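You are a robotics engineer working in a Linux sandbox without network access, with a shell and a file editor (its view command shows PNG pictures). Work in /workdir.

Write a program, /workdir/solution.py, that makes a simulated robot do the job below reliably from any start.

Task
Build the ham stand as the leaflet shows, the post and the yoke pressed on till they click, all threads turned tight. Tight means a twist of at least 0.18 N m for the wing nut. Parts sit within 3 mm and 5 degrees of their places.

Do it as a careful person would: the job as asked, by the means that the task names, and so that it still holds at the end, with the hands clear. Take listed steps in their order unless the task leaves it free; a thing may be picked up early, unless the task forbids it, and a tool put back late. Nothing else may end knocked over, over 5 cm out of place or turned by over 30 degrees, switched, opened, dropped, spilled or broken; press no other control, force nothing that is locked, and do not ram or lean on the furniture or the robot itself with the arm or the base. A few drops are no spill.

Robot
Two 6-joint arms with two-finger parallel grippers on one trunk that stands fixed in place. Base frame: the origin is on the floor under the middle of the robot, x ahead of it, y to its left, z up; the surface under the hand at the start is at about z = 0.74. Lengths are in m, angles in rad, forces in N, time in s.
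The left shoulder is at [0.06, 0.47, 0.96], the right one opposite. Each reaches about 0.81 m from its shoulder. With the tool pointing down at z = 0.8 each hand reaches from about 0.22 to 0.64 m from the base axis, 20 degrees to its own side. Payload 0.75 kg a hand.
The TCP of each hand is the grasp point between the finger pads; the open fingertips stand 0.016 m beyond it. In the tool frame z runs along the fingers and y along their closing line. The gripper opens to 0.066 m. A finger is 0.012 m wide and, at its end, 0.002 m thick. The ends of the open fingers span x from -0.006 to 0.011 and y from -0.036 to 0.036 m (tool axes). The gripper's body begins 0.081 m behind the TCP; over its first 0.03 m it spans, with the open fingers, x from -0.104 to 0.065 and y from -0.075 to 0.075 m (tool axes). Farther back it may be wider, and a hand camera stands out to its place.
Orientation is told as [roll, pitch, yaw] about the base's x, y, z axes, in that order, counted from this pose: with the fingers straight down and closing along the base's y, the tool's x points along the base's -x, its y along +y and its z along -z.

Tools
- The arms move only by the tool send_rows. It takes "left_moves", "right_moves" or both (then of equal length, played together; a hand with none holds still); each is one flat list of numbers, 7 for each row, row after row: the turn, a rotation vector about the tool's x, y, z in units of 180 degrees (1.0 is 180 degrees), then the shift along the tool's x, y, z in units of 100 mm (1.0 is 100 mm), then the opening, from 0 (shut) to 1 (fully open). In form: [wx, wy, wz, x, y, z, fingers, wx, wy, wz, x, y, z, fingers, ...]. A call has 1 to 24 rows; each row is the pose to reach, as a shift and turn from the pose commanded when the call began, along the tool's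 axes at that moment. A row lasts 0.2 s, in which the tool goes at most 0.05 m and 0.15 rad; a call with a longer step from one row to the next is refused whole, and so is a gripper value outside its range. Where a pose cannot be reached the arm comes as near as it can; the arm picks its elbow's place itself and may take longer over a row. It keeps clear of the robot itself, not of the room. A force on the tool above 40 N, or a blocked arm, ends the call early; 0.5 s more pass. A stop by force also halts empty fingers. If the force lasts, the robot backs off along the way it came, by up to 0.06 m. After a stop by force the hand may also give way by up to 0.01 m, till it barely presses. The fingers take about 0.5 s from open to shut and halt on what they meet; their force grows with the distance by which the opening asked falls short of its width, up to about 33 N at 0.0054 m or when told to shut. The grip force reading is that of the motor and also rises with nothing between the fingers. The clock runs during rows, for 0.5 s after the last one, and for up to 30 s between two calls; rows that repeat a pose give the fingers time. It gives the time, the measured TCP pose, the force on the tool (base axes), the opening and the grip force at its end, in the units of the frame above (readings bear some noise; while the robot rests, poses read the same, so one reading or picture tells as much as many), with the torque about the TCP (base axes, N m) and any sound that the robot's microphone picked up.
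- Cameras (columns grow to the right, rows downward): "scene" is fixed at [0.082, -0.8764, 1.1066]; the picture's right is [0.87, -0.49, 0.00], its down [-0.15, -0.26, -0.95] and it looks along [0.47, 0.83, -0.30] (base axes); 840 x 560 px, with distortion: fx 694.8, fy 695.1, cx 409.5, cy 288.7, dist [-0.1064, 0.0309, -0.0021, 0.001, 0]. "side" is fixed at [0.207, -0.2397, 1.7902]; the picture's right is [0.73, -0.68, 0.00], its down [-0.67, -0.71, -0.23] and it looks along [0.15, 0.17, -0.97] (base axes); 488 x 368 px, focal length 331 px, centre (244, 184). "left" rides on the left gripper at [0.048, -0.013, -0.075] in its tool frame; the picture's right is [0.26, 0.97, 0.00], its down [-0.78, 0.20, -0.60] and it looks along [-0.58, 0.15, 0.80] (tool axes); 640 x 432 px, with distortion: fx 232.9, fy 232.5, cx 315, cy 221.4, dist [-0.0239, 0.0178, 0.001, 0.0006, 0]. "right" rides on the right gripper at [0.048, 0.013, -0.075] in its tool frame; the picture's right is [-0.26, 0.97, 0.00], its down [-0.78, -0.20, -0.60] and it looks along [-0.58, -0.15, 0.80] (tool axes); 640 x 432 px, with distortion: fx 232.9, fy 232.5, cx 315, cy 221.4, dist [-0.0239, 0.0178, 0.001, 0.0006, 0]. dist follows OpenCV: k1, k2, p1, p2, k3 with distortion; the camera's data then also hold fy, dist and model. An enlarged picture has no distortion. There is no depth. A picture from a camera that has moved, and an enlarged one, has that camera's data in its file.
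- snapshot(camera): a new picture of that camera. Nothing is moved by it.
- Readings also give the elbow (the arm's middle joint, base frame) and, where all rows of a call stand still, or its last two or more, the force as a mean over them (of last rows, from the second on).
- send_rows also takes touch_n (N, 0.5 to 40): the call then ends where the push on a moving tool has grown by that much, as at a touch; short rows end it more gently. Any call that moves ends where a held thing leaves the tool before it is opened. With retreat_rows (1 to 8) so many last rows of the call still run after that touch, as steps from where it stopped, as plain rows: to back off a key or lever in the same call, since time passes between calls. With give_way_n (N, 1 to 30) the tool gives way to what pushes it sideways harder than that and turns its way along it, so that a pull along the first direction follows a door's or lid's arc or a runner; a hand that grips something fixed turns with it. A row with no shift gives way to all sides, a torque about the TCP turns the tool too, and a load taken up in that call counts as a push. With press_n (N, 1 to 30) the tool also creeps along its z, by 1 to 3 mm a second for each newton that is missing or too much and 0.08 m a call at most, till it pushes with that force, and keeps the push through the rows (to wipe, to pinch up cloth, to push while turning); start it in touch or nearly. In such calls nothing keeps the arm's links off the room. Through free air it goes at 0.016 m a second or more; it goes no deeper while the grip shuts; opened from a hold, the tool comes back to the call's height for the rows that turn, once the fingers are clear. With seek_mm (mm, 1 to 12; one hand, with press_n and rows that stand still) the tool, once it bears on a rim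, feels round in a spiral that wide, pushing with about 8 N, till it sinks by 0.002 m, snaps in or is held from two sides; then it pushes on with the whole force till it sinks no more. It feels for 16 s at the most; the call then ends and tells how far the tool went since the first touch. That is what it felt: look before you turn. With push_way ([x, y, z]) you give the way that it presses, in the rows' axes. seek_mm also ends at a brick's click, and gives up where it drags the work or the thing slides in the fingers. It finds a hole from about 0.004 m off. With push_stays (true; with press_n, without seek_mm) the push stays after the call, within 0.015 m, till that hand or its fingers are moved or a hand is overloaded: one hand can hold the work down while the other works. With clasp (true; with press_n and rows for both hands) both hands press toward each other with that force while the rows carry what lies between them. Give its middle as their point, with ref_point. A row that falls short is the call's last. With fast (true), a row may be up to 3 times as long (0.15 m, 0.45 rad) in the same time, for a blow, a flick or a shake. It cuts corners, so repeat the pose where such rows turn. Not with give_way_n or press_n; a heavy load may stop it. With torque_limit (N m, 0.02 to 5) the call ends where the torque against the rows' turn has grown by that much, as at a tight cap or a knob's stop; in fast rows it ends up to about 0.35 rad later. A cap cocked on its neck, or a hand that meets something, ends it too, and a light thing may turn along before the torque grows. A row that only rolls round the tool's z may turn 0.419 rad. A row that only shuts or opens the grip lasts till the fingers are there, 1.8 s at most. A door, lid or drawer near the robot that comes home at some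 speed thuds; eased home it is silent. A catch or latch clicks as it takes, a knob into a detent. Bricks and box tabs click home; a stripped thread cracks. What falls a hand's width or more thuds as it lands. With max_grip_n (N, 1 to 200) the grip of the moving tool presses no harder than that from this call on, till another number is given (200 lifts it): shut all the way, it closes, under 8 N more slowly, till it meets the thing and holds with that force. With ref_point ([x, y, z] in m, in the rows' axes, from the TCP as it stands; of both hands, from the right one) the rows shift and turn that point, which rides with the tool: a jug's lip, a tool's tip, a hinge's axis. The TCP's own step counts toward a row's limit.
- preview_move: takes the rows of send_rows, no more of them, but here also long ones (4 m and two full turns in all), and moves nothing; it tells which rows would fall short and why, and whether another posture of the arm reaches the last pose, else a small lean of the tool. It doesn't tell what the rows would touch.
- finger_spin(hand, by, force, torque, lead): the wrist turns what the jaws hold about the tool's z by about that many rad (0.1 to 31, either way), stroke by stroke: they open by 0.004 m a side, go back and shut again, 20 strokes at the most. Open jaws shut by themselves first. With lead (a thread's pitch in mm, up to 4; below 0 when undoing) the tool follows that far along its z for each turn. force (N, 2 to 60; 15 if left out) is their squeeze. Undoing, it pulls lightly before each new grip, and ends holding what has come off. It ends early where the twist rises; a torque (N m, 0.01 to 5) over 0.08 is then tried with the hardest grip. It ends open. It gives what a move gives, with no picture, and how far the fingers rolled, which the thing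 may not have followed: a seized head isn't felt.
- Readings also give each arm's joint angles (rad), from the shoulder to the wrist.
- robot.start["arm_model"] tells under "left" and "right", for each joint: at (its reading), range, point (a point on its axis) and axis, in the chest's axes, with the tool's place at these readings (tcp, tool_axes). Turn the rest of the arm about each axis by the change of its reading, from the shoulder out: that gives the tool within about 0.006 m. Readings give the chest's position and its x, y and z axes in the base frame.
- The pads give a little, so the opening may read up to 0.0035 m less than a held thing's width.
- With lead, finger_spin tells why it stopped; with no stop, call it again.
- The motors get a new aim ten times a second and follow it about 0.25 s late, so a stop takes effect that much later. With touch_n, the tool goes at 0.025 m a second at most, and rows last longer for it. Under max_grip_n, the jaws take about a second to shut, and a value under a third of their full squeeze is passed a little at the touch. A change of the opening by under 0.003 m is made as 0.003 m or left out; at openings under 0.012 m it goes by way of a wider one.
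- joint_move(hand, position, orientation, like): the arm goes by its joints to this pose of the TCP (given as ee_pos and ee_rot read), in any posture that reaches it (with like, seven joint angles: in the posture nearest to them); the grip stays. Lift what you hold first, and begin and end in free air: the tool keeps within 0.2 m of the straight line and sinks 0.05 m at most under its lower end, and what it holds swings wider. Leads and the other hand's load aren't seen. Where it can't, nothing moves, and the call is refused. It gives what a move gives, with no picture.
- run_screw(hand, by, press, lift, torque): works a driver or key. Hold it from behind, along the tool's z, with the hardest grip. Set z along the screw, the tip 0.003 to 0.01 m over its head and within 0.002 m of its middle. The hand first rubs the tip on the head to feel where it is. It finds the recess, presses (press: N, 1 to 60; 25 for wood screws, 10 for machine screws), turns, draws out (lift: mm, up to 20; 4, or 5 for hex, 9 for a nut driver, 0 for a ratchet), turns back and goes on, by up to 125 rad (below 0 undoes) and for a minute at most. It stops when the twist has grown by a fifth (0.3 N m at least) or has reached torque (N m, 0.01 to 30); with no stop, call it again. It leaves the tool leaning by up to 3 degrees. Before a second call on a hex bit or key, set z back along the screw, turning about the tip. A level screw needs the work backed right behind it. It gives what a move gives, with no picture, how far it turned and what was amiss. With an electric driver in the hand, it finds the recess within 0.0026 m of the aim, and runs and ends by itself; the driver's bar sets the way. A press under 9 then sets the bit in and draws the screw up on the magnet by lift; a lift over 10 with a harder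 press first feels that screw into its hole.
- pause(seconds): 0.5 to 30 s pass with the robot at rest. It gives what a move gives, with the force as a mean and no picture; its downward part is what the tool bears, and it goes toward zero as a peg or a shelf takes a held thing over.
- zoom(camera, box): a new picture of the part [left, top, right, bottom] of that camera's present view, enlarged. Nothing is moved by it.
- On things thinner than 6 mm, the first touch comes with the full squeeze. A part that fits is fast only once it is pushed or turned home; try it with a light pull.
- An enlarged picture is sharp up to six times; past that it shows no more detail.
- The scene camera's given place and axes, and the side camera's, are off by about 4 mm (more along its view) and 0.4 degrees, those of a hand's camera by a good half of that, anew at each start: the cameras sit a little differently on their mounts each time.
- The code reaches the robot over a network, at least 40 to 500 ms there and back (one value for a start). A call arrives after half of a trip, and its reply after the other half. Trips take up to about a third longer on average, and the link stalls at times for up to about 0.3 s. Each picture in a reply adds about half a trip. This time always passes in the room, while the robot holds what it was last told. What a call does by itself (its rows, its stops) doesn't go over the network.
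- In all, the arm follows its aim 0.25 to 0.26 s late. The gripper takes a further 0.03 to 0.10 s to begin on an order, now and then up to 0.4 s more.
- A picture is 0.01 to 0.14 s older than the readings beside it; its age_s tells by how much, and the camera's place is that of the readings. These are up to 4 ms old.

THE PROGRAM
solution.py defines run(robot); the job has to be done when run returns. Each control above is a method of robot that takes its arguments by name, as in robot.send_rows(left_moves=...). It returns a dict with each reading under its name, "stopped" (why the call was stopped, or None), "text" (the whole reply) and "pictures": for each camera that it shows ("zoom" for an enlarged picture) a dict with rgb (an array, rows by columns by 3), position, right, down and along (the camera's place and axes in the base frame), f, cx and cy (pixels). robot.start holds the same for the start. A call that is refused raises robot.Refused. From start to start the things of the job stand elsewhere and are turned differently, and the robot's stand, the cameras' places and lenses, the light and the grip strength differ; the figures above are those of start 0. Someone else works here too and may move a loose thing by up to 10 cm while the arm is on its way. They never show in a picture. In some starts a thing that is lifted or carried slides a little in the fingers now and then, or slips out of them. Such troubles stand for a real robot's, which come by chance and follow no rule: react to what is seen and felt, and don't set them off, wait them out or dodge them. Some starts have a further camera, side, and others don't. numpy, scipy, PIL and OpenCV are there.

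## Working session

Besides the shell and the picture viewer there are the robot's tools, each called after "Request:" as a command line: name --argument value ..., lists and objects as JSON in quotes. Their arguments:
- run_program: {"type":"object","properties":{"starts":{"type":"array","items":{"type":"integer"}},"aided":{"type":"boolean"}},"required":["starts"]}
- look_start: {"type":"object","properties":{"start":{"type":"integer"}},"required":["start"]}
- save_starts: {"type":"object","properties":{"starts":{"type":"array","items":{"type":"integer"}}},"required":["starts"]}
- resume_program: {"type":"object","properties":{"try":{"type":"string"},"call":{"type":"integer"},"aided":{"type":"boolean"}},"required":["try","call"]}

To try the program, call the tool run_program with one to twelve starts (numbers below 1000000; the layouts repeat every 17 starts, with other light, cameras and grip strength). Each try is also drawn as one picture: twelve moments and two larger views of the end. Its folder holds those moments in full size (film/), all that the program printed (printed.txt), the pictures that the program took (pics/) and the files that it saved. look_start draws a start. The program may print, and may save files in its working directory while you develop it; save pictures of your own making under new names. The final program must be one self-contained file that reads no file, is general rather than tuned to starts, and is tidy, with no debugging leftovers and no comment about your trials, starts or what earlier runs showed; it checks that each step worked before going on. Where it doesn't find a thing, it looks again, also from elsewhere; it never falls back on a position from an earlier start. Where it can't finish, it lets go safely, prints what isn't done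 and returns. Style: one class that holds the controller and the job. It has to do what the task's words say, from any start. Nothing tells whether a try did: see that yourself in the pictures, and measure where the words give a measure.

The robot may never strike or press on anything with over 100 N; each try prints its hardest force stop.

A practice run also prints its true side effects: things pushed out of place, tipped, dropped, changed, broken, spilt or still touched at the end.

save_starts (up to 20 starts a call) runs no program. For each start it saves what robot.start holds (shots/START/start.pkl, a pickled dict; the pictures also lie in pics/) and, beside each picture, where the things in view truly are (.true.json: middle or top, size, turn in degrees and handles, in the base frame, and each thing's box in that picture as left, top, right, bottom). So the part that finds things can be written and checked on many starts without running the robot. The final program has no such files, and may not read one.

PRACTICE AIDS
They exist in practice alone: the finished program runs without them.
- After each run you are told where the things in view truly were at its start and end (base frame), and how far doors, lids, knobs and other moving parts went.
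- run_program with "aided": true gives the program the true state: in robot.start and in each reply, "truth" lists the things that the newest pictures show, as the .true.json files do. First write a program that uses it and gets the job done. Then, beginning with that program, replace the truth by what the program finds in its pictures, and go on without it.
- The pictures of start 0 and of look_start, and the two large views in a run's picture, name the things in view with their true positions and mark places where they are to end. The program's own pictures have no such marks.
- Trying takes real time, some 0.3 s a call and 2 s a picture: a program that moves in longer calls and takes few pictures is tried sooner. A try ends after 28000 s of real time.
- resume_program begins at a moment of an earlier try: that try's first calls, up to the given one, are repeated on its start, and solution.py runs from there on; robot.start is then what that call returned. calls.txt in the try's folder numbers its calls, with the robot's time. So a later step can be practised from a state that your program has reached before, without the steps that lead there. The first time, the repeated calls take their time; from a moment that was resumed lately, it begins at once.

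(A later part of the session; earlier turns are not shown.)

```bash
cd /workdir; cat src/b_parts.py
```

```text
# ---------------------------------------------------------------- the parts and how they can be held

BOARD_TOP = TABLE + 28 * MM
PIN, MORTISE = np.array([-90.0, 0, 0]), np.array([140.0, 0, 0])
UPRIGHT, X_UP, Y_UP, Y_DOWN = np.eye(4), turn(Y, -np.pi / 2), turn(X, np.pi / 2), turn(X, -np.pi / 2)
ALONG_Y, ALONG_X, ALL_ROUND = (turn(Z, np.radians(a)) for a in ([0, 180], [90, 270], np.arange(0, 360, 15)))
FINGERTIP = 17.5
FINGER_END = np.array([3.7, 0, FINGERTIP])
PALM_BODY, FOREARM_BODY = body_of(PALM), body_of(FOREARM)
FINGER_SKIN, PALM_SKIN, FOREARM_SKIN = skin_of(finger_solids(0), 7), skin_of(PALM, 18), skin_of(FOREARM, 40)
HAND_SKIN = np.r_[FINGER_SKIN, PALM_SKIN]
HAND_SPREAD = np.r_[np.sign(FINGER_SKIN) * [0, 0.5, 0], 0 * PALM_SKIN]
HAND_MARGIN = 0.7 * MM + 0.06 * (FINGERTIP * MM - HAND_SKIN[:, 2]).clip(0, 0.15)


def hand_points(gaps):
    return HAND_SKIN + HAND_SPREAD * np.asarray(gaps)[..., None, None]


def resting(kind, *turns):
    """Poses of a part on a level face at height nought, each with the degrees after which its outline repeats."""
    corners = np.concatenate(SHAPES[kind][0]) * MM
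    return [(raised(R, -apply(R, corners)[:, 2].min()), period) for R, period in turns]


def grasps_at(point, closings, width, leans, best=None, cost=0.0, inset=5.0, aside=3.7, low=False, play=12, rolls=(0,)):
    """Grasps of a point, leaning about the closing line; leans above nought put the camera on top.

    'best' is the lean for seating the part, if the grasp serves for that. The point lies 'inset' behind the
    fingertips; with 'low' it gives the height of their lowest corner instead. 'rolls' tilt the closing line.
    """
    grasps = []
    for closing, lean, roll in itertools.product(closings, leans, rolls):
        R = closing @ DOWN @ turn(Y, np.radians(lean)) @ turn(X, np.radians(roll))
        opening = min(FULL_OPENING / MM, width + play)
        centre = np.add(point, low * abs(R[2, :3]) @ (inset, opening / 2, inset) * UP)
        T = shift(centre * MM) @ R @ shift(np.array([-aside, 0, inset - FINGERTIP]) * MM)
        grasps.append(Bag(T=T, width=width * MM, opening=opening * MM, cost=cost, rolled=roll != 0,
                          seating=np.inf if best is None else ((lean - best) / 45) ** 2))
    return grasps


def far_grasps_at(point, closings, width, leans=(-20, 0, 20), **more):
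    """Rolled grasps, which reach some centimetres farther; they only serve to fetch a part."""
    return grasps_at(point, closings, width, leans, cost=3, rolls=(-15, 15), **more)


def usable(grasps, solids, margin=2 * MM):
    """Those grasps, as arrays, at which the hand gets to the part and touches it with the fingertips only."""
    body, kept = body_of(solids), []
    for g in grasps:
        tests = [(backed(g.T, back), g.opening, margin) for back in (0, 0.015, 0.035)] + [(g.T, g.width + 4 * MM * g.rolled, -1.2 * MM)]
        for T, gap, least in tests:
            points = apply(T, hand_points(gap))
            points = points[norm(points - body.centre, axis=1) < body.radius + margin]
            if len(points) and distance_to(body, points).min() < least:
                break
        else:
            kept.append(g)
    return Bag(**{key: np.array([vars(g)[key] for g in kept]) for key in vars(kept[0])})


def part_of(kind, colour, area, mass, rests, grasps, symmetries=ALONG_Y, stands=()):
    """Colour, area seen from above, mass, ways to lie, to be stood for a moment and to be held."""
    return Bag(colour=colour, area=area, mass=mass, rests=resting(kind, *rests), stands=resting(kind, *stands),
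               symmetries=symmetries, grasps=usable(sum(grasps, []), SHAPES[kind][0]), skin=skin_of(SHAPES[kind][0], 9))


SLIGHT, ANY, LYING = range(-50, 41, 10), range(-140, 141, 10), (-110, -90, -70, 70, 90, 110)
PARTS = {
    'board': Bag(colour='wood', area=60000, mass=0, rests=[(shift((BOARD_TOP - TABLE) * UP), 360)], stands=[]),
    'ring': part_of('ring', 'plain', 1400, 0.02, [(UPRIGHT, 10)],
                    [grasps_at((0, 0, 1.8), ALONG_Y[:1], 42, SLIGHT, 0, low=True)], ALL_ROUND),
    'cradle': part_of('cradle', 'plain', 4400, 0.1, [(UPRIGHT, 180)],
                      [grasps_at((0, 0, 15.3), ALONG_X[:1], 42, SLIGHT, 0, inset=8)]
                      + [grasps_at((0, y, 28), ALONG_X[:1], 42, SLIGHT, None, 3, 8) for y in (-37, 37)]
                      + [far_grasps_at((0, 0, 13), ALONG_X[:1], 42, inset=8)]),
    'post': part_of('post', 'dark', 8500, 0.17, [(X_UP, 360)],
                    [grasps_at((0, 0, z), ALONG_Y[:1], 50, ANY, None, cost, 7) for z, cost in ((70, 0.1), (45, 0.5))]
                    + [grasps_at((0, 0, z), ALONG_Y[:1], 50, range(55, 81, 5), 70, cost, 8)
                       for z, cost in ((60, 0.1), (75, 0), (90, 0.1), (110, 0.5))]
                    + [far_grasps_at((0, 0, 70), ALONG_Y[:1], 50, LYING, inset=2, play=16)]),
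    'brace': part_of('brace', 'dark', 4000, 0.06, [(Y_UP, 360), (Y_DOWN, 360)],
                     [grasps_at((0, 0, 7), ALONG_X, 56, ANY), grasps_at((-3, 0, -10), ALONG_X, 34.4, ANY, None, 3),
                      far_grasps_at((-3, 0, -10), ALONG_X, 34.4, LYING, inset=0)]
                     + [grasps_at((x, 0, z), ALONG_Y, 18, range(-50, 61, 10), 35, cost, 8)
                        for x, z, cost in ((2, 30, 0.1), (8, 45, 0), (14, 60, 0.2))], UPRIGHT[None], [(UPRIGHT, 360)]),
    'yoke': part_of('yoke', 'wood', 4000, 0.1, [(X_UP, 360), (UPRIGHT, 180)],
                    [grasps_at((0, y, 41), ALONG_Y[:1], 29.5, ANY, None, 0.3, play=22) for y in (-41.2, 41.2)]
                    + [grasps_at((0, y, 41), ALONG_Y[:1], 29.5, range(50, 76, 5), 62, 0.3, play=22) for y in (-41.2, 41.2)]
                    + [grasps_at((0, 0, 13), ALONG_X[:1], 32, SLIGHT, 0, 0, 7),
                       grasps_at((10, 0, 11.9), [Y_UP], 24, ANY, None, 1, play=16)]
                    + [far_grasps_at((0, y, 41), ALONG_Y[:1], 29.5, LYING, play=22) for y in (-41.2, 41.2)]),
    'bar': part_of('bar', 'plain', 3000, 0.05, [(UPRIGHT, 180)],
                   [grasps_at((0, y, 2.5), ALONG_X[:1], 26, SLIGHT, 0, abs(y) / 40, low=True) for y in (-22, 0, 22)]
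                   + [grasps_at((0, y, 2.5), ALONG_X[:1], 26, SLIGHT, None, 3, low=True) for y in (-45, 45)]
                   + [far_grasps_at((0, y, 1.6), ALONG_X[:1], 26, low=True) for y in (-30, 0, 30)]),
    'nut': part_of('nut', 'plain', 500, 0.03, [(UPRIGHT, 180)],
                   [grasps_at((0, 0, 2.2), ALONG_Y[:1], 20, SLIGHT, None, 0.1, low=True),
                    grasps_at((0, 0, 2.2), turn(Z, np.radians([-25, 25])), 20, SLIGHT, None, 3, low=True),
                    grasps_at((0, 0, 13), ALONG_X[:1], 39.4, SLIGHT, None, 4),
                    far_grasps_at((0, 0, 1.6), ALONG_Y[:1], 20, low=True),
                    grasps_at((0, 0, 2.2), ALONG_Y[:1], 20, [0], 0, aside=1, low=True)]),
}

# The board is slid by its pin and by the wall between its end and the outer mortise.
END_OF_BOARD = ([box(span, (-80, 80), (-26, 0)) for span in ((60, 130.5), (149.5, 190))]
                + both_sides([box((130, 150), (19.5, 80), (-26, 0))], Y))
HANDLES = [usable(grasps_at(PIN + (0, 0, 6), ALL_ROUND, 9.9, SLIGHT, low=True, play=22), SHAPES['board'][0]),
           usable(sum((grasps_at((169.8, y, -11), ALONG_X, 40.5, range(-50, 51, 10), cost=abs(y) / 40, low=True)
                       for y in (-8, -4, 0, 4, 8)), []), END_OF_BOARD, 3 * MM)]


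def seat_of(kind, place, depth, play, sideways=0, fastening=None, holds=()):
    """Where a part goes on the board, how far it slides on, how loosely it sits and how far aside it comes down.

    A part that has to click or to be screwed tight has 'holds', the poses of the hand for that.
    """
    return Bag(kind=kind, body=body_of(SHAPES[kind][0]), T=shift(place * MM), depth=depth * MM, play=spread(*play),
               fastening=fastening, sideways=np.array([-sideways * MM, 0, 0]), holds=np.array([hold.T for hold in holds]))


def presses_at(height):
    return grasps_at((0, 0, height), ALL_ROUND, 0, range(-20, 21, 10), inset=0)


FIRM, SWIVELLING, ON_THREAD = (0.2, 0.15), (0.3, (0.2, 0.2, 1.5)), (0.25, (0.3, 0.3, 4))
HUB = grasps_at((0, 0, 4), ALONG_Y, 20, [0], inset=0, aside=0.5)
SEATS = [seat_of('ring', PIN, 21, SWIVELLING),
         seat_of('cradle', PIN + (0, 0, 8.7), 12.3, SWIVELLING),
         seat_of('post', MORTISE, 19.4, FIRM, fastening='click', holds=presses_at(155)),
         seat_of('brace', MORTISE - (42.3, 0, 0), 19.2, (0.3, 0.7), sideways=10),
         seat_of('yoke', MORTISE + (0, 0, 140), 15, FIRM, fastening='click', holds=presses_at(23)),
         seat_of('bar', MORTISE + (0, 0, 190), 22.2, (0.4, (0.2, 0.2, 0.6)), sideways=28),
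         seat_of('nut', MORTISE + (0, -42, 204), 8.2, ON_THREAD, fastening='thread', holds=HUB),
         seat_of('nut', MORTISE + (0, 42, 204), 8.2, ON_THREAD, fastening='thread', holds=HUB)]
PITCH, STROKE, CLEAR_OF_WINGS, TIGHT = 1.25 * MM, np.pi / 2, 56 * MM, 0.33


# ---------------------------------------------------------------- maps of the table

MAP_CORNER, MAP_SIZE, CELL = np.array([0.1, -0.72]), np.array([400, 720]), 2 * MM
LEVELS = TABLE + np.array([0, 12, 24, 40, 65, 100, 150, 220]) * MM
VOXELS = np.stack(np.meshgrid(*(MAP_CORNER[k] + CELL * np.arange(0.5, MAP_SIZE[k], 2) for k in (X, Y)), LEVELS,
                              indexing='ij'), -1).astype(np.float32)
NOWHERE = np.zeros(MAP_SIZE, np.uint8)


def cells_of(points):
    index = np.rint((points[..., :2] - MAP_CORNER) / CELL).astype(int).clip(0, MAP_SIZE - 1)
    return index[..., 0], index[..., 1]


def grown(heights, margin):
    return cv2.dilate(heights, cv2.getStructuringElement(cv2.MORPH_ELLIPSE, (2 * round(margin / CELL) + 1,) * 2))


def heights_of(*solids):
    """A map of the tops of convex solids on the table."""
    heights = np.full(MAP_SIZE, TABLE, np.float32)
    for V in sorted(solids, key=lambda V: V[:, 2].max()):
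        cv2.fillConvexPoly(heights, cv2.convexHull(np.int32(np.c_[cells_of(V)[::-1]])), float(V[:, 2].max()))
    return heights


def footprint(*solids):
    return np.uint8(heights_of(*solids) > TABLE + MM)


def solids_at(body, T):
    return [apply(T, V) for V in body.solids]


def between(A, B, count):
    """Frames on the straight way from A to B, without A."""
    return np.array([nudge(A, offset(A, B) * k / count) for k in range(1, count + 1)])


def cheapest_visits(cost, stay, at_goal):
    """Pose, arm and grasp at both ends of each leg of the cheapest way from pose nought to a goal, in up to three legs."""
    ahead, layers, visits, here = np.where(at_goal, stay, np.inf), [], [], 0
    for _ in range(3):
        onward = (cost + ahead[:, None, None]).min(0)
        layers.append((ahead, onward))
        ahead = np.where(at_goal, stay, (cost + onward).min((1, 2)) + stay)
    for ahead, onward in layers[::-1] if ahead[0] < np.inf else ():
        if not at_goal[here]:
            a, g = np.unravel_index((cost[here] + onward).argmin(), onward.shape)
            there = (cost[:, a, g] + ahead).argmin()
            visits, here = visits + [(here, a, g), (there, a, g)], there
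    return visits
```

```bash
cd /workdir; cat src/e_plan.py; sed -n 1,215p src/a_geometry.py
```

```text
    # ------------------------------------------------------------ planning

    def room(self, *but, planned=()):
        """Height maps of what the hands must keep off at work ('hard') and on the way ('wide'), and had better ('soft').

        Other things are only known as what no picture showed to be table, so just their lower part is taken as certain.
        The 'planned' seats count as filled.
        """
        levels = np.cumprod(self.unknown, 2).sum(2).repeat(2, 0).repeat(2, 1)
        nearest = ndimage.minimum_filter1d((levels == 0).argmax(0) + 1000 * (levels > 0).all(0), 121)
        brink = np.arange(MAP_SIZE[0])[:, None] < nearest
        others = np.where(brink, TABLE, np.r_[TABLE, LEVELS[1:], 1.05][levels]).astype(np.float32)
        solids = [V for thing in self.things if thing.found and thing not in but and not self.holder(thing)
                  for V in solids_at(thing.model, self.pose(thing))]
        heights = heights_of(*solids, *(V for seat in planned for V in solids_at(seat.body, self.pose(self.board) @ seat.T)))
        hard = grown(np.maximum(heights, others.clip(max=TABLE + 0.04)), 3 * MM)
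        return Bag(hard=hard, wide=np.maximum(hard, grown(heights, 8 * MM)),
                   soft=grown(np.maximum(heights, others), 10 * MM), heights=heights, taken=np.uint8(levels > 0))

    def holder(self, thing):
        return next((arm for arm in self.arms if arm.held is thing), None)

    def crowding(self, arm, T, gaps, room, margin=None, carried=None):
        """For poses of the tool: nought if the arm is well clear, one if it is close to something, else infinite.

        Poses that are passed on the way have a 'margin' of height, and have to keep wider off.
        """
        forearm = self.pose(arm.parent) @ joint_frames(np.nan_to_num(self.joints_at(arm, T) + arm.slip))[2]
        hand = apply(T, hand_points(np.broadcast_to(gaps, len(T)))) - HAND_MARGIN[:, None] * UP
        limit, margin = (room.hard, 0) if margin is None else (room.wide, margin)
        bodies = [(hand, limit), (apply(forearm, FOREARM_SKIN) - 0.015 * UP, limit)]
        cost = np.where(hand[..., 0].min(1) < TRUNK, np.inf, 0)
        for points, limit in bodies + ([] if carried is None else [(apply(T, carried), room.hard)]):
            cells, height = cells_of(points), points[..., 2] - margin
            cost = np.maximum(cost, np.where((height < limit[cells]).any(1), np.inf, (height < room.soft[cells]).any(1)))
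        return cost

    def effort(self, arm, T, lift, caution=0):
        """How awkward it is to reach tool poses, to back away and to lift from them; 'caution' shuns a stretched arm."""
        ways = (T, backed(T, APPROACH), raised(T, lift))
        q = [self.joints_at(arm, way) for way in ways]
        twisted = np.max([abs(other - q[0]).max(-1) for other in q[1:]], 0) > 1
        stretch = np.nan_to_num(1 - (np.min(q, 0)[..., 2] - LOWEST[2]) / 0.3).clip(0, 1)
        return sum(map(strain, q)) / 2 + 0.5 * tilt(T) ** 2 + caution * stretch ** 2 + np.where(twisted, np.inf, 0)

    def closeness(self, arm, T, gaps, room):
        """The crowding at grasps and on the way to them."""
        cost = self.crowding(arm, T, gaps, room)
        for back in (0.02, APPROACH):
            free = np.flatnonzero(cost < np.inf)
            if len(free):
                cost[free] = np.maximum(cost[free], self.crowding(arm, backed(T[free], back), gaps[free], room))
        return cost

    def stops_for(self, thing, room, rests, bound_for, keep_off=0):
        """Poses in which a part can be put down on free table or on the board, mostly on its way to some pose."""
        board, poses = self.pose(self.board), []
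        holes = footprint(apply(board, box((70, 155), (-25, 25), (0,)) * MM))
        on_board = (room.heights > BOARD_TOP - 0.003) & (room.heights < BOARD_TOP + 0.003)
        free_board = (grown(np.uint8(~on_board | holes), 8 * MM) == 0) & (PARTS[thing.name].colour != 'wood')
        free_table = grown(np.uint8((room.heights > TABLE + MM) | room.taken), 12 * MM) == 0
        places = np.array(list(itertools.product(np.arange(0.28, 0.7, 0.02), np.arange(-0.5, 0.5, 0.02), [0])))
        off_table, off_board = np.broadcast_to(keep_off, (2, *MAP_SIZE))
        for rest, period in rests:
            for yaw in np.radians(np.arange(0, period, 15)):
                T = turn(Z, yaw + heading(board)) @ rest
                T[:2, 3] -= apply(T, thing.model.centre)[:2]
                cells = cells_of(apply(T, PARTS[thing.name].skin[::3]) + places[:, None])
                for free, level in ((free_table & (off_table == 0), TABLE), (free_board & (off_board == 0), board[2, 3])):
                    poses += list(shift(places[free[cells].all(1)] + level * UP) @ T)
        poses = np.reshape(poses, (-1, 4, 4))
        detour = sum(norm((poses - T)[:, :2, 3], axis=1) for T in (self.pose(thing), bound_for))
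        return poses[np.argsort((detour + 0.2) ** 2 * np.random.default_rng(0).random(len(poses)))[:1500]]

    def to_seat(self, thing, seat, room):
        """The first leg of the best way to a part's seat, or None."""
        part, goal = PARTS[thing.name], self.pose(self.board) @ seat.T
        return self.route(thing, goal[None], self.stops_for(thing, room, part.rests + part.stands, goal), room, room, seat)

    def to_free_place(self, thing, room, area, planned=()):
        """The leg to a place off an area of the table and off the ends of the board, where hands have to work; or None."""
        later = self.room(thing, planned=planned)
        ends = [apply(self.pose(self.board), box(span, (-90, 90), (0,)) * MM) for span in ((-135, -55), (150, 200))]
        area = grown(area | footprint(*solids_at(thing.model, self.pose(thing))), 0.01)
        goals = self.stops_for(thing, later, PARTS[thing.name].rests, self.pose(self.board), [area, footprint(*ends)])
        return self.route(thing, goals, goals[:0], room, later)

    def route(self, thing, goals, stops, room, later, seat=None):
        """The first leg of the best way to bring a part to one of its goals, with up to two stops, or None.

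        The part is taken in the room as it is now, and has to be within reach at its goal in the 'later' one.
        """
        part, start = PARTS[thing.name], self.pose(thing)
        grasps, poses = part.grasps, np.concatenate([start[None], goals, stops])
        at_goal = (np.arange(len(poses)) > 0) & (np.arange(len(poses)) <= len(goals))
        holds, seated = part.symmetries[:, None] @ grasps.T, at_goal & bool(seat)
        n, s, g = self.holds_above_ground(thing, poses, holds, seated)
        extra = grasps.cost / 2 + np.where(seated[:, None], grasps.seating, 0)
        lift = LIFT + seated[n] * (seat.depth if seat else 0)
        cost = np.full((len(poses), len(holds), 2, len(grasps.T)), np.inf, np.float32)
        for a, arm in enumerate(self.arms):
            cost[n, s, a, g] = self.effort(arm, poses[n] @ holds[s, g], lift[:, None]) + extra[n, g] + thing.doubts[a, g] / 2
        checked, holder = np.zeros(len(poses), bool), self.holder(thing)
        if holder:
            cost[0], checked[0] = np.inf, True
            cost[(0, holder.leg.symmetry, *holder.leg.index)] = 0
        around = apply(poses, part.skin[::7])
        cramped = grown(np.uint8(later.taken | (later.heights > TABLE + MM)), 0.035)[cells_of(around)].mean(1)
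        distance, on_board = norm(poses[:, :2, 3] - start[:2, 3], axis=1), around[..., 2].min(1) > TABLE + 0.02
        stay = 1.5 + distance * (1 if seat else 3) + np.where(on_board, 0.3 if seat else 1.5, 2 * cramped)
        while visits := cheapest_visits(cost.min(1), stay, at_goal):
            fresh = list({n for n, _, _ in visits if not checked[n]})
            for n, (a, arm) in itertools.product(fresh, enumerate(self.arms)):
                s, g = np.nonzero(cost[n, :, a] < np.inf)
                if len(s):
                    cost[n, s, a, g] += self.closeness(arm, poses[n] @ holds[s, g], grasps.opening[g], later if n else room)
            checked[fresh] = True
            if fresh:
                continue
            visits = [(n, cost[n, :, a, g].argmin(), a, g) for n, a, g in visits]
            for n, s, a, g in visits[bool(holder):]:
                if not self.gets_to(self.arms[a], thing, poses[n], holds[s, g], g, later if n else room, seated[n] and seat):
                    near = 1 + np.flatnonzero(norm((poses[1:] - poses[n])[:, :2, 3], axis=1) < 0.03)
                    cost[(near, slice(None), a) if n and not seated[n] else (n, s, a, g)] = np.inf
                    break
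            else:
                (_, first, a, g), (there, second, _, _) = visits[:2]
                return Bag(arm=self.arms[a], index=(a, g), symmetry=first, hold=holds[first, g], width=grasps.width[g],
                           opening=grasps.opening[g], goal=poses[there] @ holds[second, g] @ inv(holds[first, g]),
                           seat=seat if at_goal[there] else None, thing=thing)
        return None

    def gets_to(self, arm, thing, T, hold, g, room, seat):
        """Whether there are free ways between the arm's rest and a part at some pose, with the part and without it."""
        part, rest, above = PARTS[thing.name], self.station(arm, *AT_REST), LIFT * UP
        if seat:
            above = above + seat.depth * UP + self.pose(self.board)[:3, :3] @ seat.sideways
        ends = [(backed(T @ hold, APPROACH), part.grasps.opening[g], None),
                (shift(above) @ T @ hold, part.grasps.width[g], apply(inv(hold), part.skin))]
        return all(self.way(arm, rest, end, gap, room, carried) is not None for end, gap, carried in ends)

    @staticmethod
    def holds_above_ground(thing, poses, holds, seated):
        """The indices of pose, symmetry and grasp at which the hand points down and clears what the part rests on."""
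        rows, kinds = np.unique(poses[:, 2, :3].round(3) + 0.0, axis=0, return_inverse=True)
        points = hand_points(PARTS[thing.name].grasps.opening)
        down, clear = [], []
        for up in rows:
            ups = up @ holds[..., :3, :3]
            lowest = ((ups[:, :, None] * points).sum(-1) - HAND_MARGIN).min(-1) + holds[..., :3, 3] @ up
            down.append(ups[..., 2] < -0.15)
            clear.append(lowest > (thing.model.corners @ up).min())
        return np.nonzero(np.array(down)[kinds] & (np.array(clear)[kinds] | seated[:, None, None]))

    def fastening_hold(self, thing, opening):
        """The best arm and hold for pressing a part home or for turning it."""
        holds, room = thing.seat.holds, self.room(thing)
        T = self.pose(thing) @ holds
        costs = [self.effort(arm, T, LIFT) + self.closeness(arm, T, np.full(len(T), opening), room) + 4 * tilt(T) ** 2
                 + 0.3 * abs(np.nan_to_num(self.joints_at(arm, T)[:, 5]) + STROKE) for arm in self.arms]
        a, g = np.unravel_index(np.argmin(costs), np.shape(costs))
        if costs[a][g] == np.inf:
            raise RuntimeError(f'the {thing.name} is out of reach')
        return Bag(arm=self.arms[a], hold=holds[g], opening=opening)

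    def ways_up(self, arm, T, gap, room, carried):
        """Free straight ways up from a pose, also slanting to the shoulder or aside, as joint readings with their cost."""
        inward = (self.pose(arm.parent) - T)[:3, 3] * [1, 1, 0]
        ways = [Bag(path=self.joints_at(arm, T[None]), cost=0)]
        for height, (pull, aside) in itertools.product(RISES, SLANTS):
            step = height * UP + pull * inward + aside * np.cross(UP, inward)
            line = between(T, shift(step) @ T, 3 * int(norm(step) / 0.036 + 1))
            path = np.r_[ways[0].path, self.joints_at(arm, line[2::3])]
            if strain(path[-1]) < np.inf and abs(np.diff(path, axis=0)).max() < 0.5:
                crowding = self.crowding(arm, line, gap, room, 0, carried)
                if crowding[1 if pull else -1:].max() < np.inf:
                    ways.append(Bag(path=path, cost=norm(step) + 0.05 * crowding.clip(max=10).sum()))
        return ways

    def way(self, arm, here, there, gap, room, carried=None):
        """Joint readings that lead from one pose to another, as low as is safe; or None."""
        best, least = None, np.inf
        pairs = list(itertools.product(*(self.ways_up(arm, T, gap, room, carried) for T in (here, there))))
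        tops = tool_of(np.array([(up.path[-1], down.path[-1]) for up, down in pairs]))[..., :3, 3]
        costs = [up.cost + down.cost for up, down in pairs] + norm(tops[:, 0] - tops[:, 1], axis=1)
        for k in np.argsort(costs):
            if costs[k] < least:
                up, down = (way.path for way in pairs[k])
                across = np.linspace(up[-1], down[-1], int(abs(up[-1] - down[-1]).max() / 0.04) + 3)
                margin = 0.02 * np.sin(np.linspace(0, np.pi, len(across)))[:, None] ** 0.5 * min(1, len(across) / 10)
                T = self.pose(arm.parent) @ tool_of(across + arm.slip) @ arm.tool.T
                cost = costs[k] + 0.4 * self.crowding(arm, T, gap, room, margin, carried).max()
                if cost < least:
                    best, least = np.r_[up[1:], across[[0, -1]], down[::-1]], cost
        return best

    def seat_effort(self, boards):
        """How awkward all the steps would be with the board at some poses."""
        board, total = self.pose(self.board), 0
        solids = solids_at(self.board.model, board)
        moves = (boards @ inv(board))[:, None]
        for seat in SEATS:
            part, grasps = PARTS[seat.kind], PARTS[seat.kind].grasps
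            T = board @ seat.T @ part.symmetries[::1 + len(part.symmetries) // 20, None] @ grasps.T
            g = np.broadcast_to(np.arange(len(grasps.T)), T.shape[:2])
            T, g = T[grasps.seating[g] < np.inf], g[grasps.seating[g] < np.inf]
            heights = heights_of(*solids)
            points = apply(T, hand_points(grasps.opening[g])) - HAND_MARGIN[:, None] * UP
            hard, soft = ((points[..., 2] < grown(heights, m)[cells_of(points)]).any(1) for m in (3 * MM, 10 * MM))
            cost = (grasps.cost[g] + grasps.seating[g] + soft)[~hard]
            efforts = [(self.effort(arm, moves @ T[~hard], LIFT + seat.depth, 3) + cost).min(1) for arm in self.arms]
            total = total + np.min(efforts, 0)
            solids += solids_at(seat.body, board @ seat.T)
        return total

    def handles_for(self, path, room=None):
        """Arms and holds for sliding the board along a path, with their effort."""
        choices = []
        left_first = apply(path[0], PIN * MM)[1] > apply(path[0], MORTISE * MM)[1]
        for arm, handle in zip(self.arms if left_first else self.arms[::-1], HANDLES):
            T = path[[0, len(path) // 2, -1], None] @ handle.T
            pull = (T[-1] - T[0])[:, :3, 3]
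            across = (pull * T[0, :, :3, X]).sum(1) ** 2 / ((pull ** 2).sum(1) + 1e-4)
            cost = self.effort(arm, T, 0.01).max(0) + handle.cost + across * (handle is HANDLES[0])
            free = np.flatnonzero(cost < np.inf)
            if room and len(free):
                cost[free] += self.closeness(arm, T[0, free], handle.opening[free], room)
            g = cost.argmin()
            choices.append(Bag(arm=arm, hold=handle.T[g], opening=handle.opening[g], width=handle.width[g], cost=cost[g]))
        return choices

    def sweep(self, goal, room):
        """The board's path to a pose, the area it covers, the parts in its way and whether anything else is."""
        board = self.pose(self.board)
        path = np.r_[board[None], between(board, goal, 8)]
        prints = [apply(T, self.board.model.solids[0]) for T in path]
        now, area = footprint(prints[0]), footprint(*prints)
        blocked = (grown(area, 8 * MM) & room.taken & (grown(now, 10 * MM) == 0)).sum() > 12
        area = grown(area, 14 * MM) | grown(footprint(prints[-1]), 26 * MM)
        in_way = [thing for thing in self.things[1:] if thing.found and thing.parent is None
                  and area[cells_of(apply(self.pose(thing), PARTS[thing.name].skin))].any()]
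        return Bag(path=path, area=area, in_way=in_way, blocked=blocked)

    def work_place(self):
        """The sweep that brings all steps within easy reach, or None if the board had best stay."""
        board, room = self.pose(self.board), self.room()
        goals = []
        for x, y, yaw in itertools.product(np.arange(0.32, 0.55, 0.02), np.arange(-0.28, 0.29, 0.02), range(-24, 25, 8)):
            T = turn(Z, np.radians(yaw)) @ board
            goals.append(shift(np.r_[[x, y] - apply(T, MORTISE * MM)[:2], 0]) @ T)
        goals = np.array([T for T in goals if norm((T - board)[:3, 3]) < 0.32])
        costs = (2 * self.seat_effort(goals) + 6 * norm((goals - board)[:, :3, 3], axis=1)
                 + 2 * norm((goals - board)[:, :2, 0], axis=1) ** 2)
        best, least = None, 2 * self.seat_effort(board[None])[0] - 4
        for goal, cost in sorted(zip(goals, costs), key=lambda pair: pair[1]):
            if cost >= least:
                break
            sweep = self.sweep(goal, room)
            cost += 1.2 * len(sweep.in_way)
            if cost < least and not sweep.blocked:
                whole, rest = (sum(handle.cost for handle in self.handles_for(sweep.path[k:])) / 2 for k in (0, 4))
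                if cost + min(whole, rest + 2) < least:
                    best, least = sweep, cost + min(whole, rest + 2)
        return best
"""Builds the ham stand: ring, cradle, post, brace, yoke, bar and two wing nuts, in the leaflet's order.

The parts are found by their colour and outline and measured by fitting their edges in the pictures. One Kalman filter
holds the poses of all parts and cameras together with the arms' errors, so every picture also calibrates the robot.
A planner picks arm and grasp for each part, with stops on the way where a part has to change hands or be stood up.
Lengths are in metres, except in the tables of shapes and grasps, which are in millimetres.
"""
import itertools
from types import SimpleNamespace

import cv2
import numpy as np
from numpy.linalg import inv, norm
from scipy import ndimage
from scipy.spatial import ConvexHull
from scipy.spatial.transform import Rotation

MM = 0.001
TABLE = 0.74
X, Y, Z = 0, 1, 2
UP = np.array([0.0, 0.0, 1.0])
Bag = type('Bag', (SimpleNamespace,), dict(__eq__=object.__eq__, __ne__=object.__ne__, __hash__=object.__hash__))


# ---------------------------------------------------------------- rigid frames (4 x 4, singly or stacked)

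def shift(place):
    place = np.asarray(place, float)
    T = np.tile(np.eye(4), place.shape[:-1] + (1, 1))
    T[..., :3, 3] = place
    return T


def turn(axis, angle):
    T = shift(np.zeros(np.shape(angle) + (3,)))
    i, j = (axis + 1) % 3, (axis + 2) % 3
    T[..., i, i] = T[..., j, j] = np.cos(angle)
    T[..., j, i] = np.sin(angle)
    T[..., i, j] = -np.sin(angle)
    return T


def frame(place, axes):
    T = shift(place)
    T[..., :3, :3] = axes
    return T


def apply(T, points):
    return np.asarray(points) @ np.swapaxes(T[..., :3, :3], -1, -2) + (T[:, None, :3, 3] if T.ndim > 2 else T[:3, 3])


def nudge(T, step):
    """T, shifted and turned about its own origin by a six-vector."""
    return frame(T[:3, 3] + step[:3], Rotation.from_rotvec(step[3:]).as_matrix() @ T[:3, :3])


def offset(A, B):
    """The six-vector that nudges A to B."""
    return np.r_[B[:3, 3] - A[:3, 3], Rotation.from_matrix(B[:3, :3] @ A[:3, :3].T).as_rotvec()]


def carry_over(T, point):
    """Maps a small motion of the frame T, in its own axes, to the motion of a point riding with it."""
    A = np.kron(np.eye(2), T[:3, :3])
    A[:3, 3:] = np.cross(T[:3, :3].T, point - T[:3, 3]).T
    return A


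def spread(lengths, degrees):
    """Standard deviations of a pose, from millimetres and degrees."""
    return np.r_[np.broadcast_to(lengths, 3) * MM, np.radians(np.broadcast_to(degrees, 3))]


def raised(T, height):
    return shift(height * UP) @ T


def backed(T, distance):
    return T @ shift(-distance * UP)


def heading(T):
    return np.arctan2(T[..., 1, 0], T[..., 0, 0])


def tilt(T):
    return np.arccos(np.clip(abs(T[..., 2, 2]), 0, 1))


# ---------------------------------------------------------------- the arms

SIDES = {'left': 1, 'right': -1}
DOWN = turn(Y, np.pi)
LINKS = [((0, 0, 0), Z), ((0, 0, 0), Y), ((0.0595, 0, 0.3), Y), ((0, 0, 0.3), Z), ((0, 0, 0), Y), ((0, 0, 0), Z)]
WRIST_TO_TOOL = 0.1997
FULL_OPENING = 0.066
TRUNK = 0.14
LOWEST = np.array([-2.0, -1.2, 0.48, -2.5, 0.3, -2.9])
HIGHEST = np.array([2.0, 1.14, 2.7, 2.5, 2.1, 2.9])
STIFFNESS = np.array([43, 265, 227, 78, 37, 11.5])
SAG = np.array([0, 2.74, 3.2, 16, 10.5, 0]) * 1e-3
STICTION = np.array([4.2, 2.5, 7.5, 2, 2.2, 4.9]) * 1e-3
STICTION_UNDER_LOAD = np.array([0, 1.45, 0, 3, 4, 0]) * 1e-3
SCATTER = 0.002


def joint_frames(q):
    """The frames of the six joints and of the tool, from the shoulder."""
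    frames = [np.eye(4)]
    for (reach, axis), angle in zip(LINKS, np.moveaxis(q, -1, 0)):
        frames.append(frames[-1] @ shift(reach) @ turn(axis, angle))
    return frames[1:] + [frames[-1] @ shift(WRIST_TO_TOOL * UP)]


def tool_of(q):
    return joint_frames(q)[-1]


def joints_for(T):
    """Joint angles, elbow up, for tool frames taken from the shoulder; not a number where they are out of reach."""
    wrist = T[..., :3, 3] - WRIST_TO_TOOL * T[..., :3, 2]
    upper, fore = norm(LINKS[2][0]), LINKS[3][0][2]
    crank = np.arctan2(LINKS[2][0][0], LINKS[2][0][2])
    cosine = ((wrist ** 2).sum(-1) - upper ** 2 - fore ** 2) / (2 * upper * fore)
    bend = np.arccos(np.where(abs(cosine) <= 1, cosine, np.nan))
    swing = np.arctan2(wrist[..., 1], wrist[..., 0])
    slope = np.arctan2(norm(wrist[..., :2], axis=-1), wrist[..., 2])
    slope = slope - np.arctan2(fore * np.sin(bend), upper + fore * np.cos(bend))
    M = turn(Y, -slope - bend) @ turn(Z, -swing) @ T
    return np.stack([swing, slope - crank, bend + crank, np.arctan2(M[..., 1, 2], M[..., 0, 2]),
                     np.arccos(np.clip(M[..., 2, 2], -1, 1)), np.arctan2(M[..., 2, 1], -M[..., 2, 0])], -1)


def mechanics(q, load=0.0):
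    """The tool's Jacobian and the joints' gravity torques."""
    frames = joint_frames(q)
    places = np.array([T[:3, 3] for T in frames])
    axes = np.array([T[:3, axis] for T, (_, axis) in zip(frames, LINKS)])
    torque = np.zeros(6)
    for last, near, far, share, mass in ((1, 1, 2, 0.5, 0.8), (2, 2, 3, 0.5, 0.7), (5, 5, 6, 0.4, 0.85),
                                         (5, 5, 6, 1, load)):
        centre = places[near] + share * (places[far] - places[near])
        torque[:last + 1] -= 9.81 * mass * np.cross(axes, centre - places[:6])[:last + 1, 2]
    return np.r_[np.cross(axes, places[6] - places[:6]).T, axes.T], torque


def strain(q):
    """How awkward postures are; infinite outside the joints' ranges."""
    room = np.nan_to_num(np.minimum(q - LOWEST, HIGHEST - q), nan=-1)
    cost = (np.clip(1 - room / [0.3, 0.15, 0.4, 0.6, 0.4, 0.3], 0, 1) ** 2).sum(-1)
    return np.where((room > 0).all(-1), cost, np.inf)


# ---------------------------------------------------------------- shapes, as unions of convex solids

def block(*levels, x=0):
    """Corners of rectangles, given as (height, length, width)."""
    return np.array([(x + u * a / 2, v * b / 2, z) for z, a, b in levels
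                     for u, v in ((-1, -1), (-1, 1), (1, 1), (1, -1))])


def lathe(*levels, x=0, y=0, corners=24):
    """Corners of circles, given as (height, diameter)."""
    angles = np.arange(corners) * 2 * np.pi / corners
    return np.array([(x + d / 2 * np.cos(a), y + d / 2 * np.sin(a), z) for z, d in levels for a in angles])


def prism(outline, thickness, axis):
    return np.concatenate([np.insert(np.array(outline, float), axis, s * thickness / 2, 1) for s in (-1, 1)])


def box(*ranges):
    return np.array(list(itertools.product(*ranges)), float)


def both_sides(solids, axis):
    return [V * np.where(np.arange(3) == axis, s, 1) for s in (-1, 1) for V in solids]


def yoke_solids():
    angles = np.linspace(0, np.pi / 2, 7)
    trough = np.c_[27 * np.sin(angles), 50 - 27 * np.cos(angles)]
    outside = [[(0, 0), (15, 0)], [(15, 0), (30, 0)], [(30, 0)], [(30, 0), (56, 24)], [(56, 24)], [(56, 24), (56, 50)]]
    half = [prism(np.r_[trough[k:k + 2], outside[k]], 32, X) for k in range(6)]
    return both_sides(half + [lathe((50, 7.9), (71.2, 7.9), (72.2, 5.9), y=42, corners=20)], Y)


def finger_solids(gap):
    blade = np.r_[box((-1.3, 8.6), (0.37, 2.1), (17.5,)), box((20.1,), (4.65, 23.6), (-36.6,)),
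                  box((-22.8, 20.1), (5.8, 23.9), (-51.4,))]
    knuckle = lathe((4.5, 17), (25.4, 17), x=21, y=-50.6, corners=12)[:, [0, 2, 1]]
    return both_sides([V + [0, gap / MM / 2, 0] for V in (blade, knuckle, box((-22, 20), (5.8, 24.5), (-85, -51)))], Y)


PALM = [box((-24, 22), (-75, 75), (-96, -68)), box((-25, 36), (-45, 45), (-135, -92)),
        box((-28, 28), (-30, 30), (-225, -135)), box((38, 66), (-32, 32), (-94, -66)),
        prism([(-62, -137), (-30, -120), (-94, -86), (-107, -110)], 56, Y)]
FOREARM = [box((-30, 30), (-30, 30), (-20, 320))]

# Solids, rims of holes (with the way they open), the radius of the edges and, for mirroring metal, how well they show.
SHAPES = {
    'board': ([block((-24.1, 380, 160), (0, 380, 160)), lathe((0, 9.9), (19.6, 9.9), (21, 7.1), x=-90)],
              [(block((0, 19.2, 39.4), x=140), 1), (block((0, 35, 19.3), x=94.7), 1)], 0.5),
    'ring': ([lathe((0, 42), (8.5, 42), corners=48)], [(lathe((8.5, 11.1)), 1), (lathe((0, 11.1)), -1)], 0.5),
    'cradle': ([lathe((0, 38.4), (13.9, 38.4), corners=32), block((13.9, 42, 39.4), (16.7, 42, 37.4))]
               + both_sides([prism([(19.7, 13.9), (18.7, 16.7), (50.8, 39.2), (52.2, 36.9)], 42, X)], Y), [], 0, 0.85),
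    'post': ([block((0, 28, 50), (140, 28, 50)), block((0, 18.2, 38.3), (-17.9, 18.2, 38.3), (-19.4, 15.2, 35.3)),
              block((140, 14, 24.2), (153.5, 14, 24.2), (155, 11, 21.2))], [], 1.5),
    'brace': ([prism([(28, 0), (28, 80.2), (14.1, 80.2), (-28, 14.1), (-28, 0)], 18, Y),
               block((0, 34.4, 18), (-17.7, 34.4, 18), (-19.2, 31.4, 15), x=-3)], [], 0.8),
    'yoke': (yoke_solids(), [(block((0, 14.3, 24.7)), -1)], 0.5),
    'bar': ([block((0, 26, 112), (14, 26, 112))],
            [(lathe((z, 9.7), y=y), way) for y in (-42, 42) for z, way in ((14, 1), (0, -1))], 0.5),
    'nut': ([lathe((0, 20), (12.1, 20), corners=32)]
```

```bash
cd /workdir; cat dev/pk.py | head -60; python3 dev/pk.py ring 028 030 2>&1 | cut -c1-220 | head -90
```

```text
import glob,re,sys
for d in sorted(sum((glob.glob(f'/workdir/runs/{r}_*') for r in sys.argv[2:]),[])):
    cur=None; out=[]
    for l in open(d+'/log.txt'):
        m=re.search(r'> (\w+) (\w+)?(.*)',l)
        if m and '->' not in l:
            cur=m.group(2) if m.group(1)=='insert' else None
            if cur==sys.argv[1]: out.append('|'+m.group(3).strip()+' @'+l[1:l.index(' ')])
        if cur==sys.argv[1] and 'height_over' in l:
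            v=[float(x) for x in l[l.rindex('[')+1:l.rindex(']')].split()]
            out.append('%.1f,%.1f,%.0f'%tuple(v[:3])+('T%.0f'%((v[3]**2+v[4]**2)**.5) if abs(v[3])+abs(v[4])>3 else ''))
    print(d[-3:],' '.join(out))
119 |lean 30 @113 0.8,0.4,21 1.2,-0.0,20 1.3,0.3,21 0.5,0.5,19T4 0.6,0.5,20 0.1,0.5,19 0.4,0.5,19 3.7,1.1,22 |lean 30 @166 0.3,-0.6,13 -0.4,0.1,1
120 |lean 40 @117 -0.1,0.2,15 -0.0,0.3,1
122 |lean 20 @156 2.0,1.0,21 1.6,1.1,21 1.8,0.5,20 1.7,0.6,20 1.8,1.4,20 -0.3,-0.1,15 0.5,0.5,2 -0.0,-0.2,0
123 |lean 30 @95 1.6,0.5,20 2.0,0.7,20 0.5,-0.6,16 -1.0,-0.5,1
126 |lean 10 @228 1.3,0.9,20T5 0.4,0.4,15 0.3,0.2,1
128 |lean 30 @124 -1.7,-0.4,20 -0.4,-0.8,20 -1.2,-1.0,20 -1.2,-0.9,21 0.0,0.5,16 0.2,-0.6,1
129 
130 |lean 10 @116 -0.0,1.5,20 -0.1,1.4,20 -0.1,0.2,15 -0.6,0.7,1
131 |lean 10 @147 -0.0,-0.5,18 0.8,0.1,1
132 |lean 0 @138 -0.8,0.4,16 0.3,0.5,1
133 |lean 0 @109 -0.9,-0.0,16 0.4,-0.2,1
134 |lean 0 @100 -0.2,0.3,18 -0.3,-0.6,11 -0.1,0.2,3 -0.5,-0.2,1
136 |lean 20 @131 1.7,0.8,19T11 -4.4,-0.9,19T3 1.2,0.9,21T9 2.1,-0.5,21 3.4,1.7,21 2.5,0.9,22 4.4,1.1,21 |lean 20 @179 2.9,-0.4,22 2.8,-0.5,21 3.8,0.0,21 3.4,2.0,21 -2.7,0.2,19T11 -4.5,-2.1,16 -0.8,-0.8,1
137 |lean 30 @124 0.3,0.3,14 0.3,0.2,1
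138 |lean 30 @125 0.0,0.8,14T3 0.4,0.9,3 0.7,2.0,4 0.3,0.4,1
139 |lean 20 @171 1.0,0.7,19 0.5,-0.2,15T6 -0.2,-0.5,2
140 |lean 0 @123 -0.1,0.7,19 -0.5,-0.8,11 -0.8,0.6,4 -0.5,0.0,1
142 |lean 20 @174 1.0,0.8,19T3 1.2,0.8,19 -0.5,0.1,14 0.5,0.5,0
144 |lean 10 @145 0.6,-0.1,20T4 1.1,0.5,19 1.2,0.5,18T13 0.4,0.3,16T38 |lean 10 @170 |lean 10 @178 |lean 10 @182 |lean 10 @186 |lean 10 @190
145 
146 |lean 0 @170 0.9,1.3,21 0.5,0.8,20 0.4,0.5,20T4 1.1,0.3,20 0.5,0.3,20T10 0.5,0.3,20T8 -0.5,-0.7,15 -0.4,-0.6,1
148 |lean 10 @176 -3.4,4.0,22 -4.0,3.3,22 -2.9,3.0,22 -2.6,4.1,22 -4.9,3.9,22 -3.3,3.4,22 |lean 10 @226 0.2,0.1,14 -0.5,0.2,2 -0.5,0.3,1
150 |lean 0 @122 0.1,0.3,16 -0.2,0.6,2 0.4,0.9,1
151 |lean 0 @117 0.8,-0.6,16 0.7,0.1,1
```

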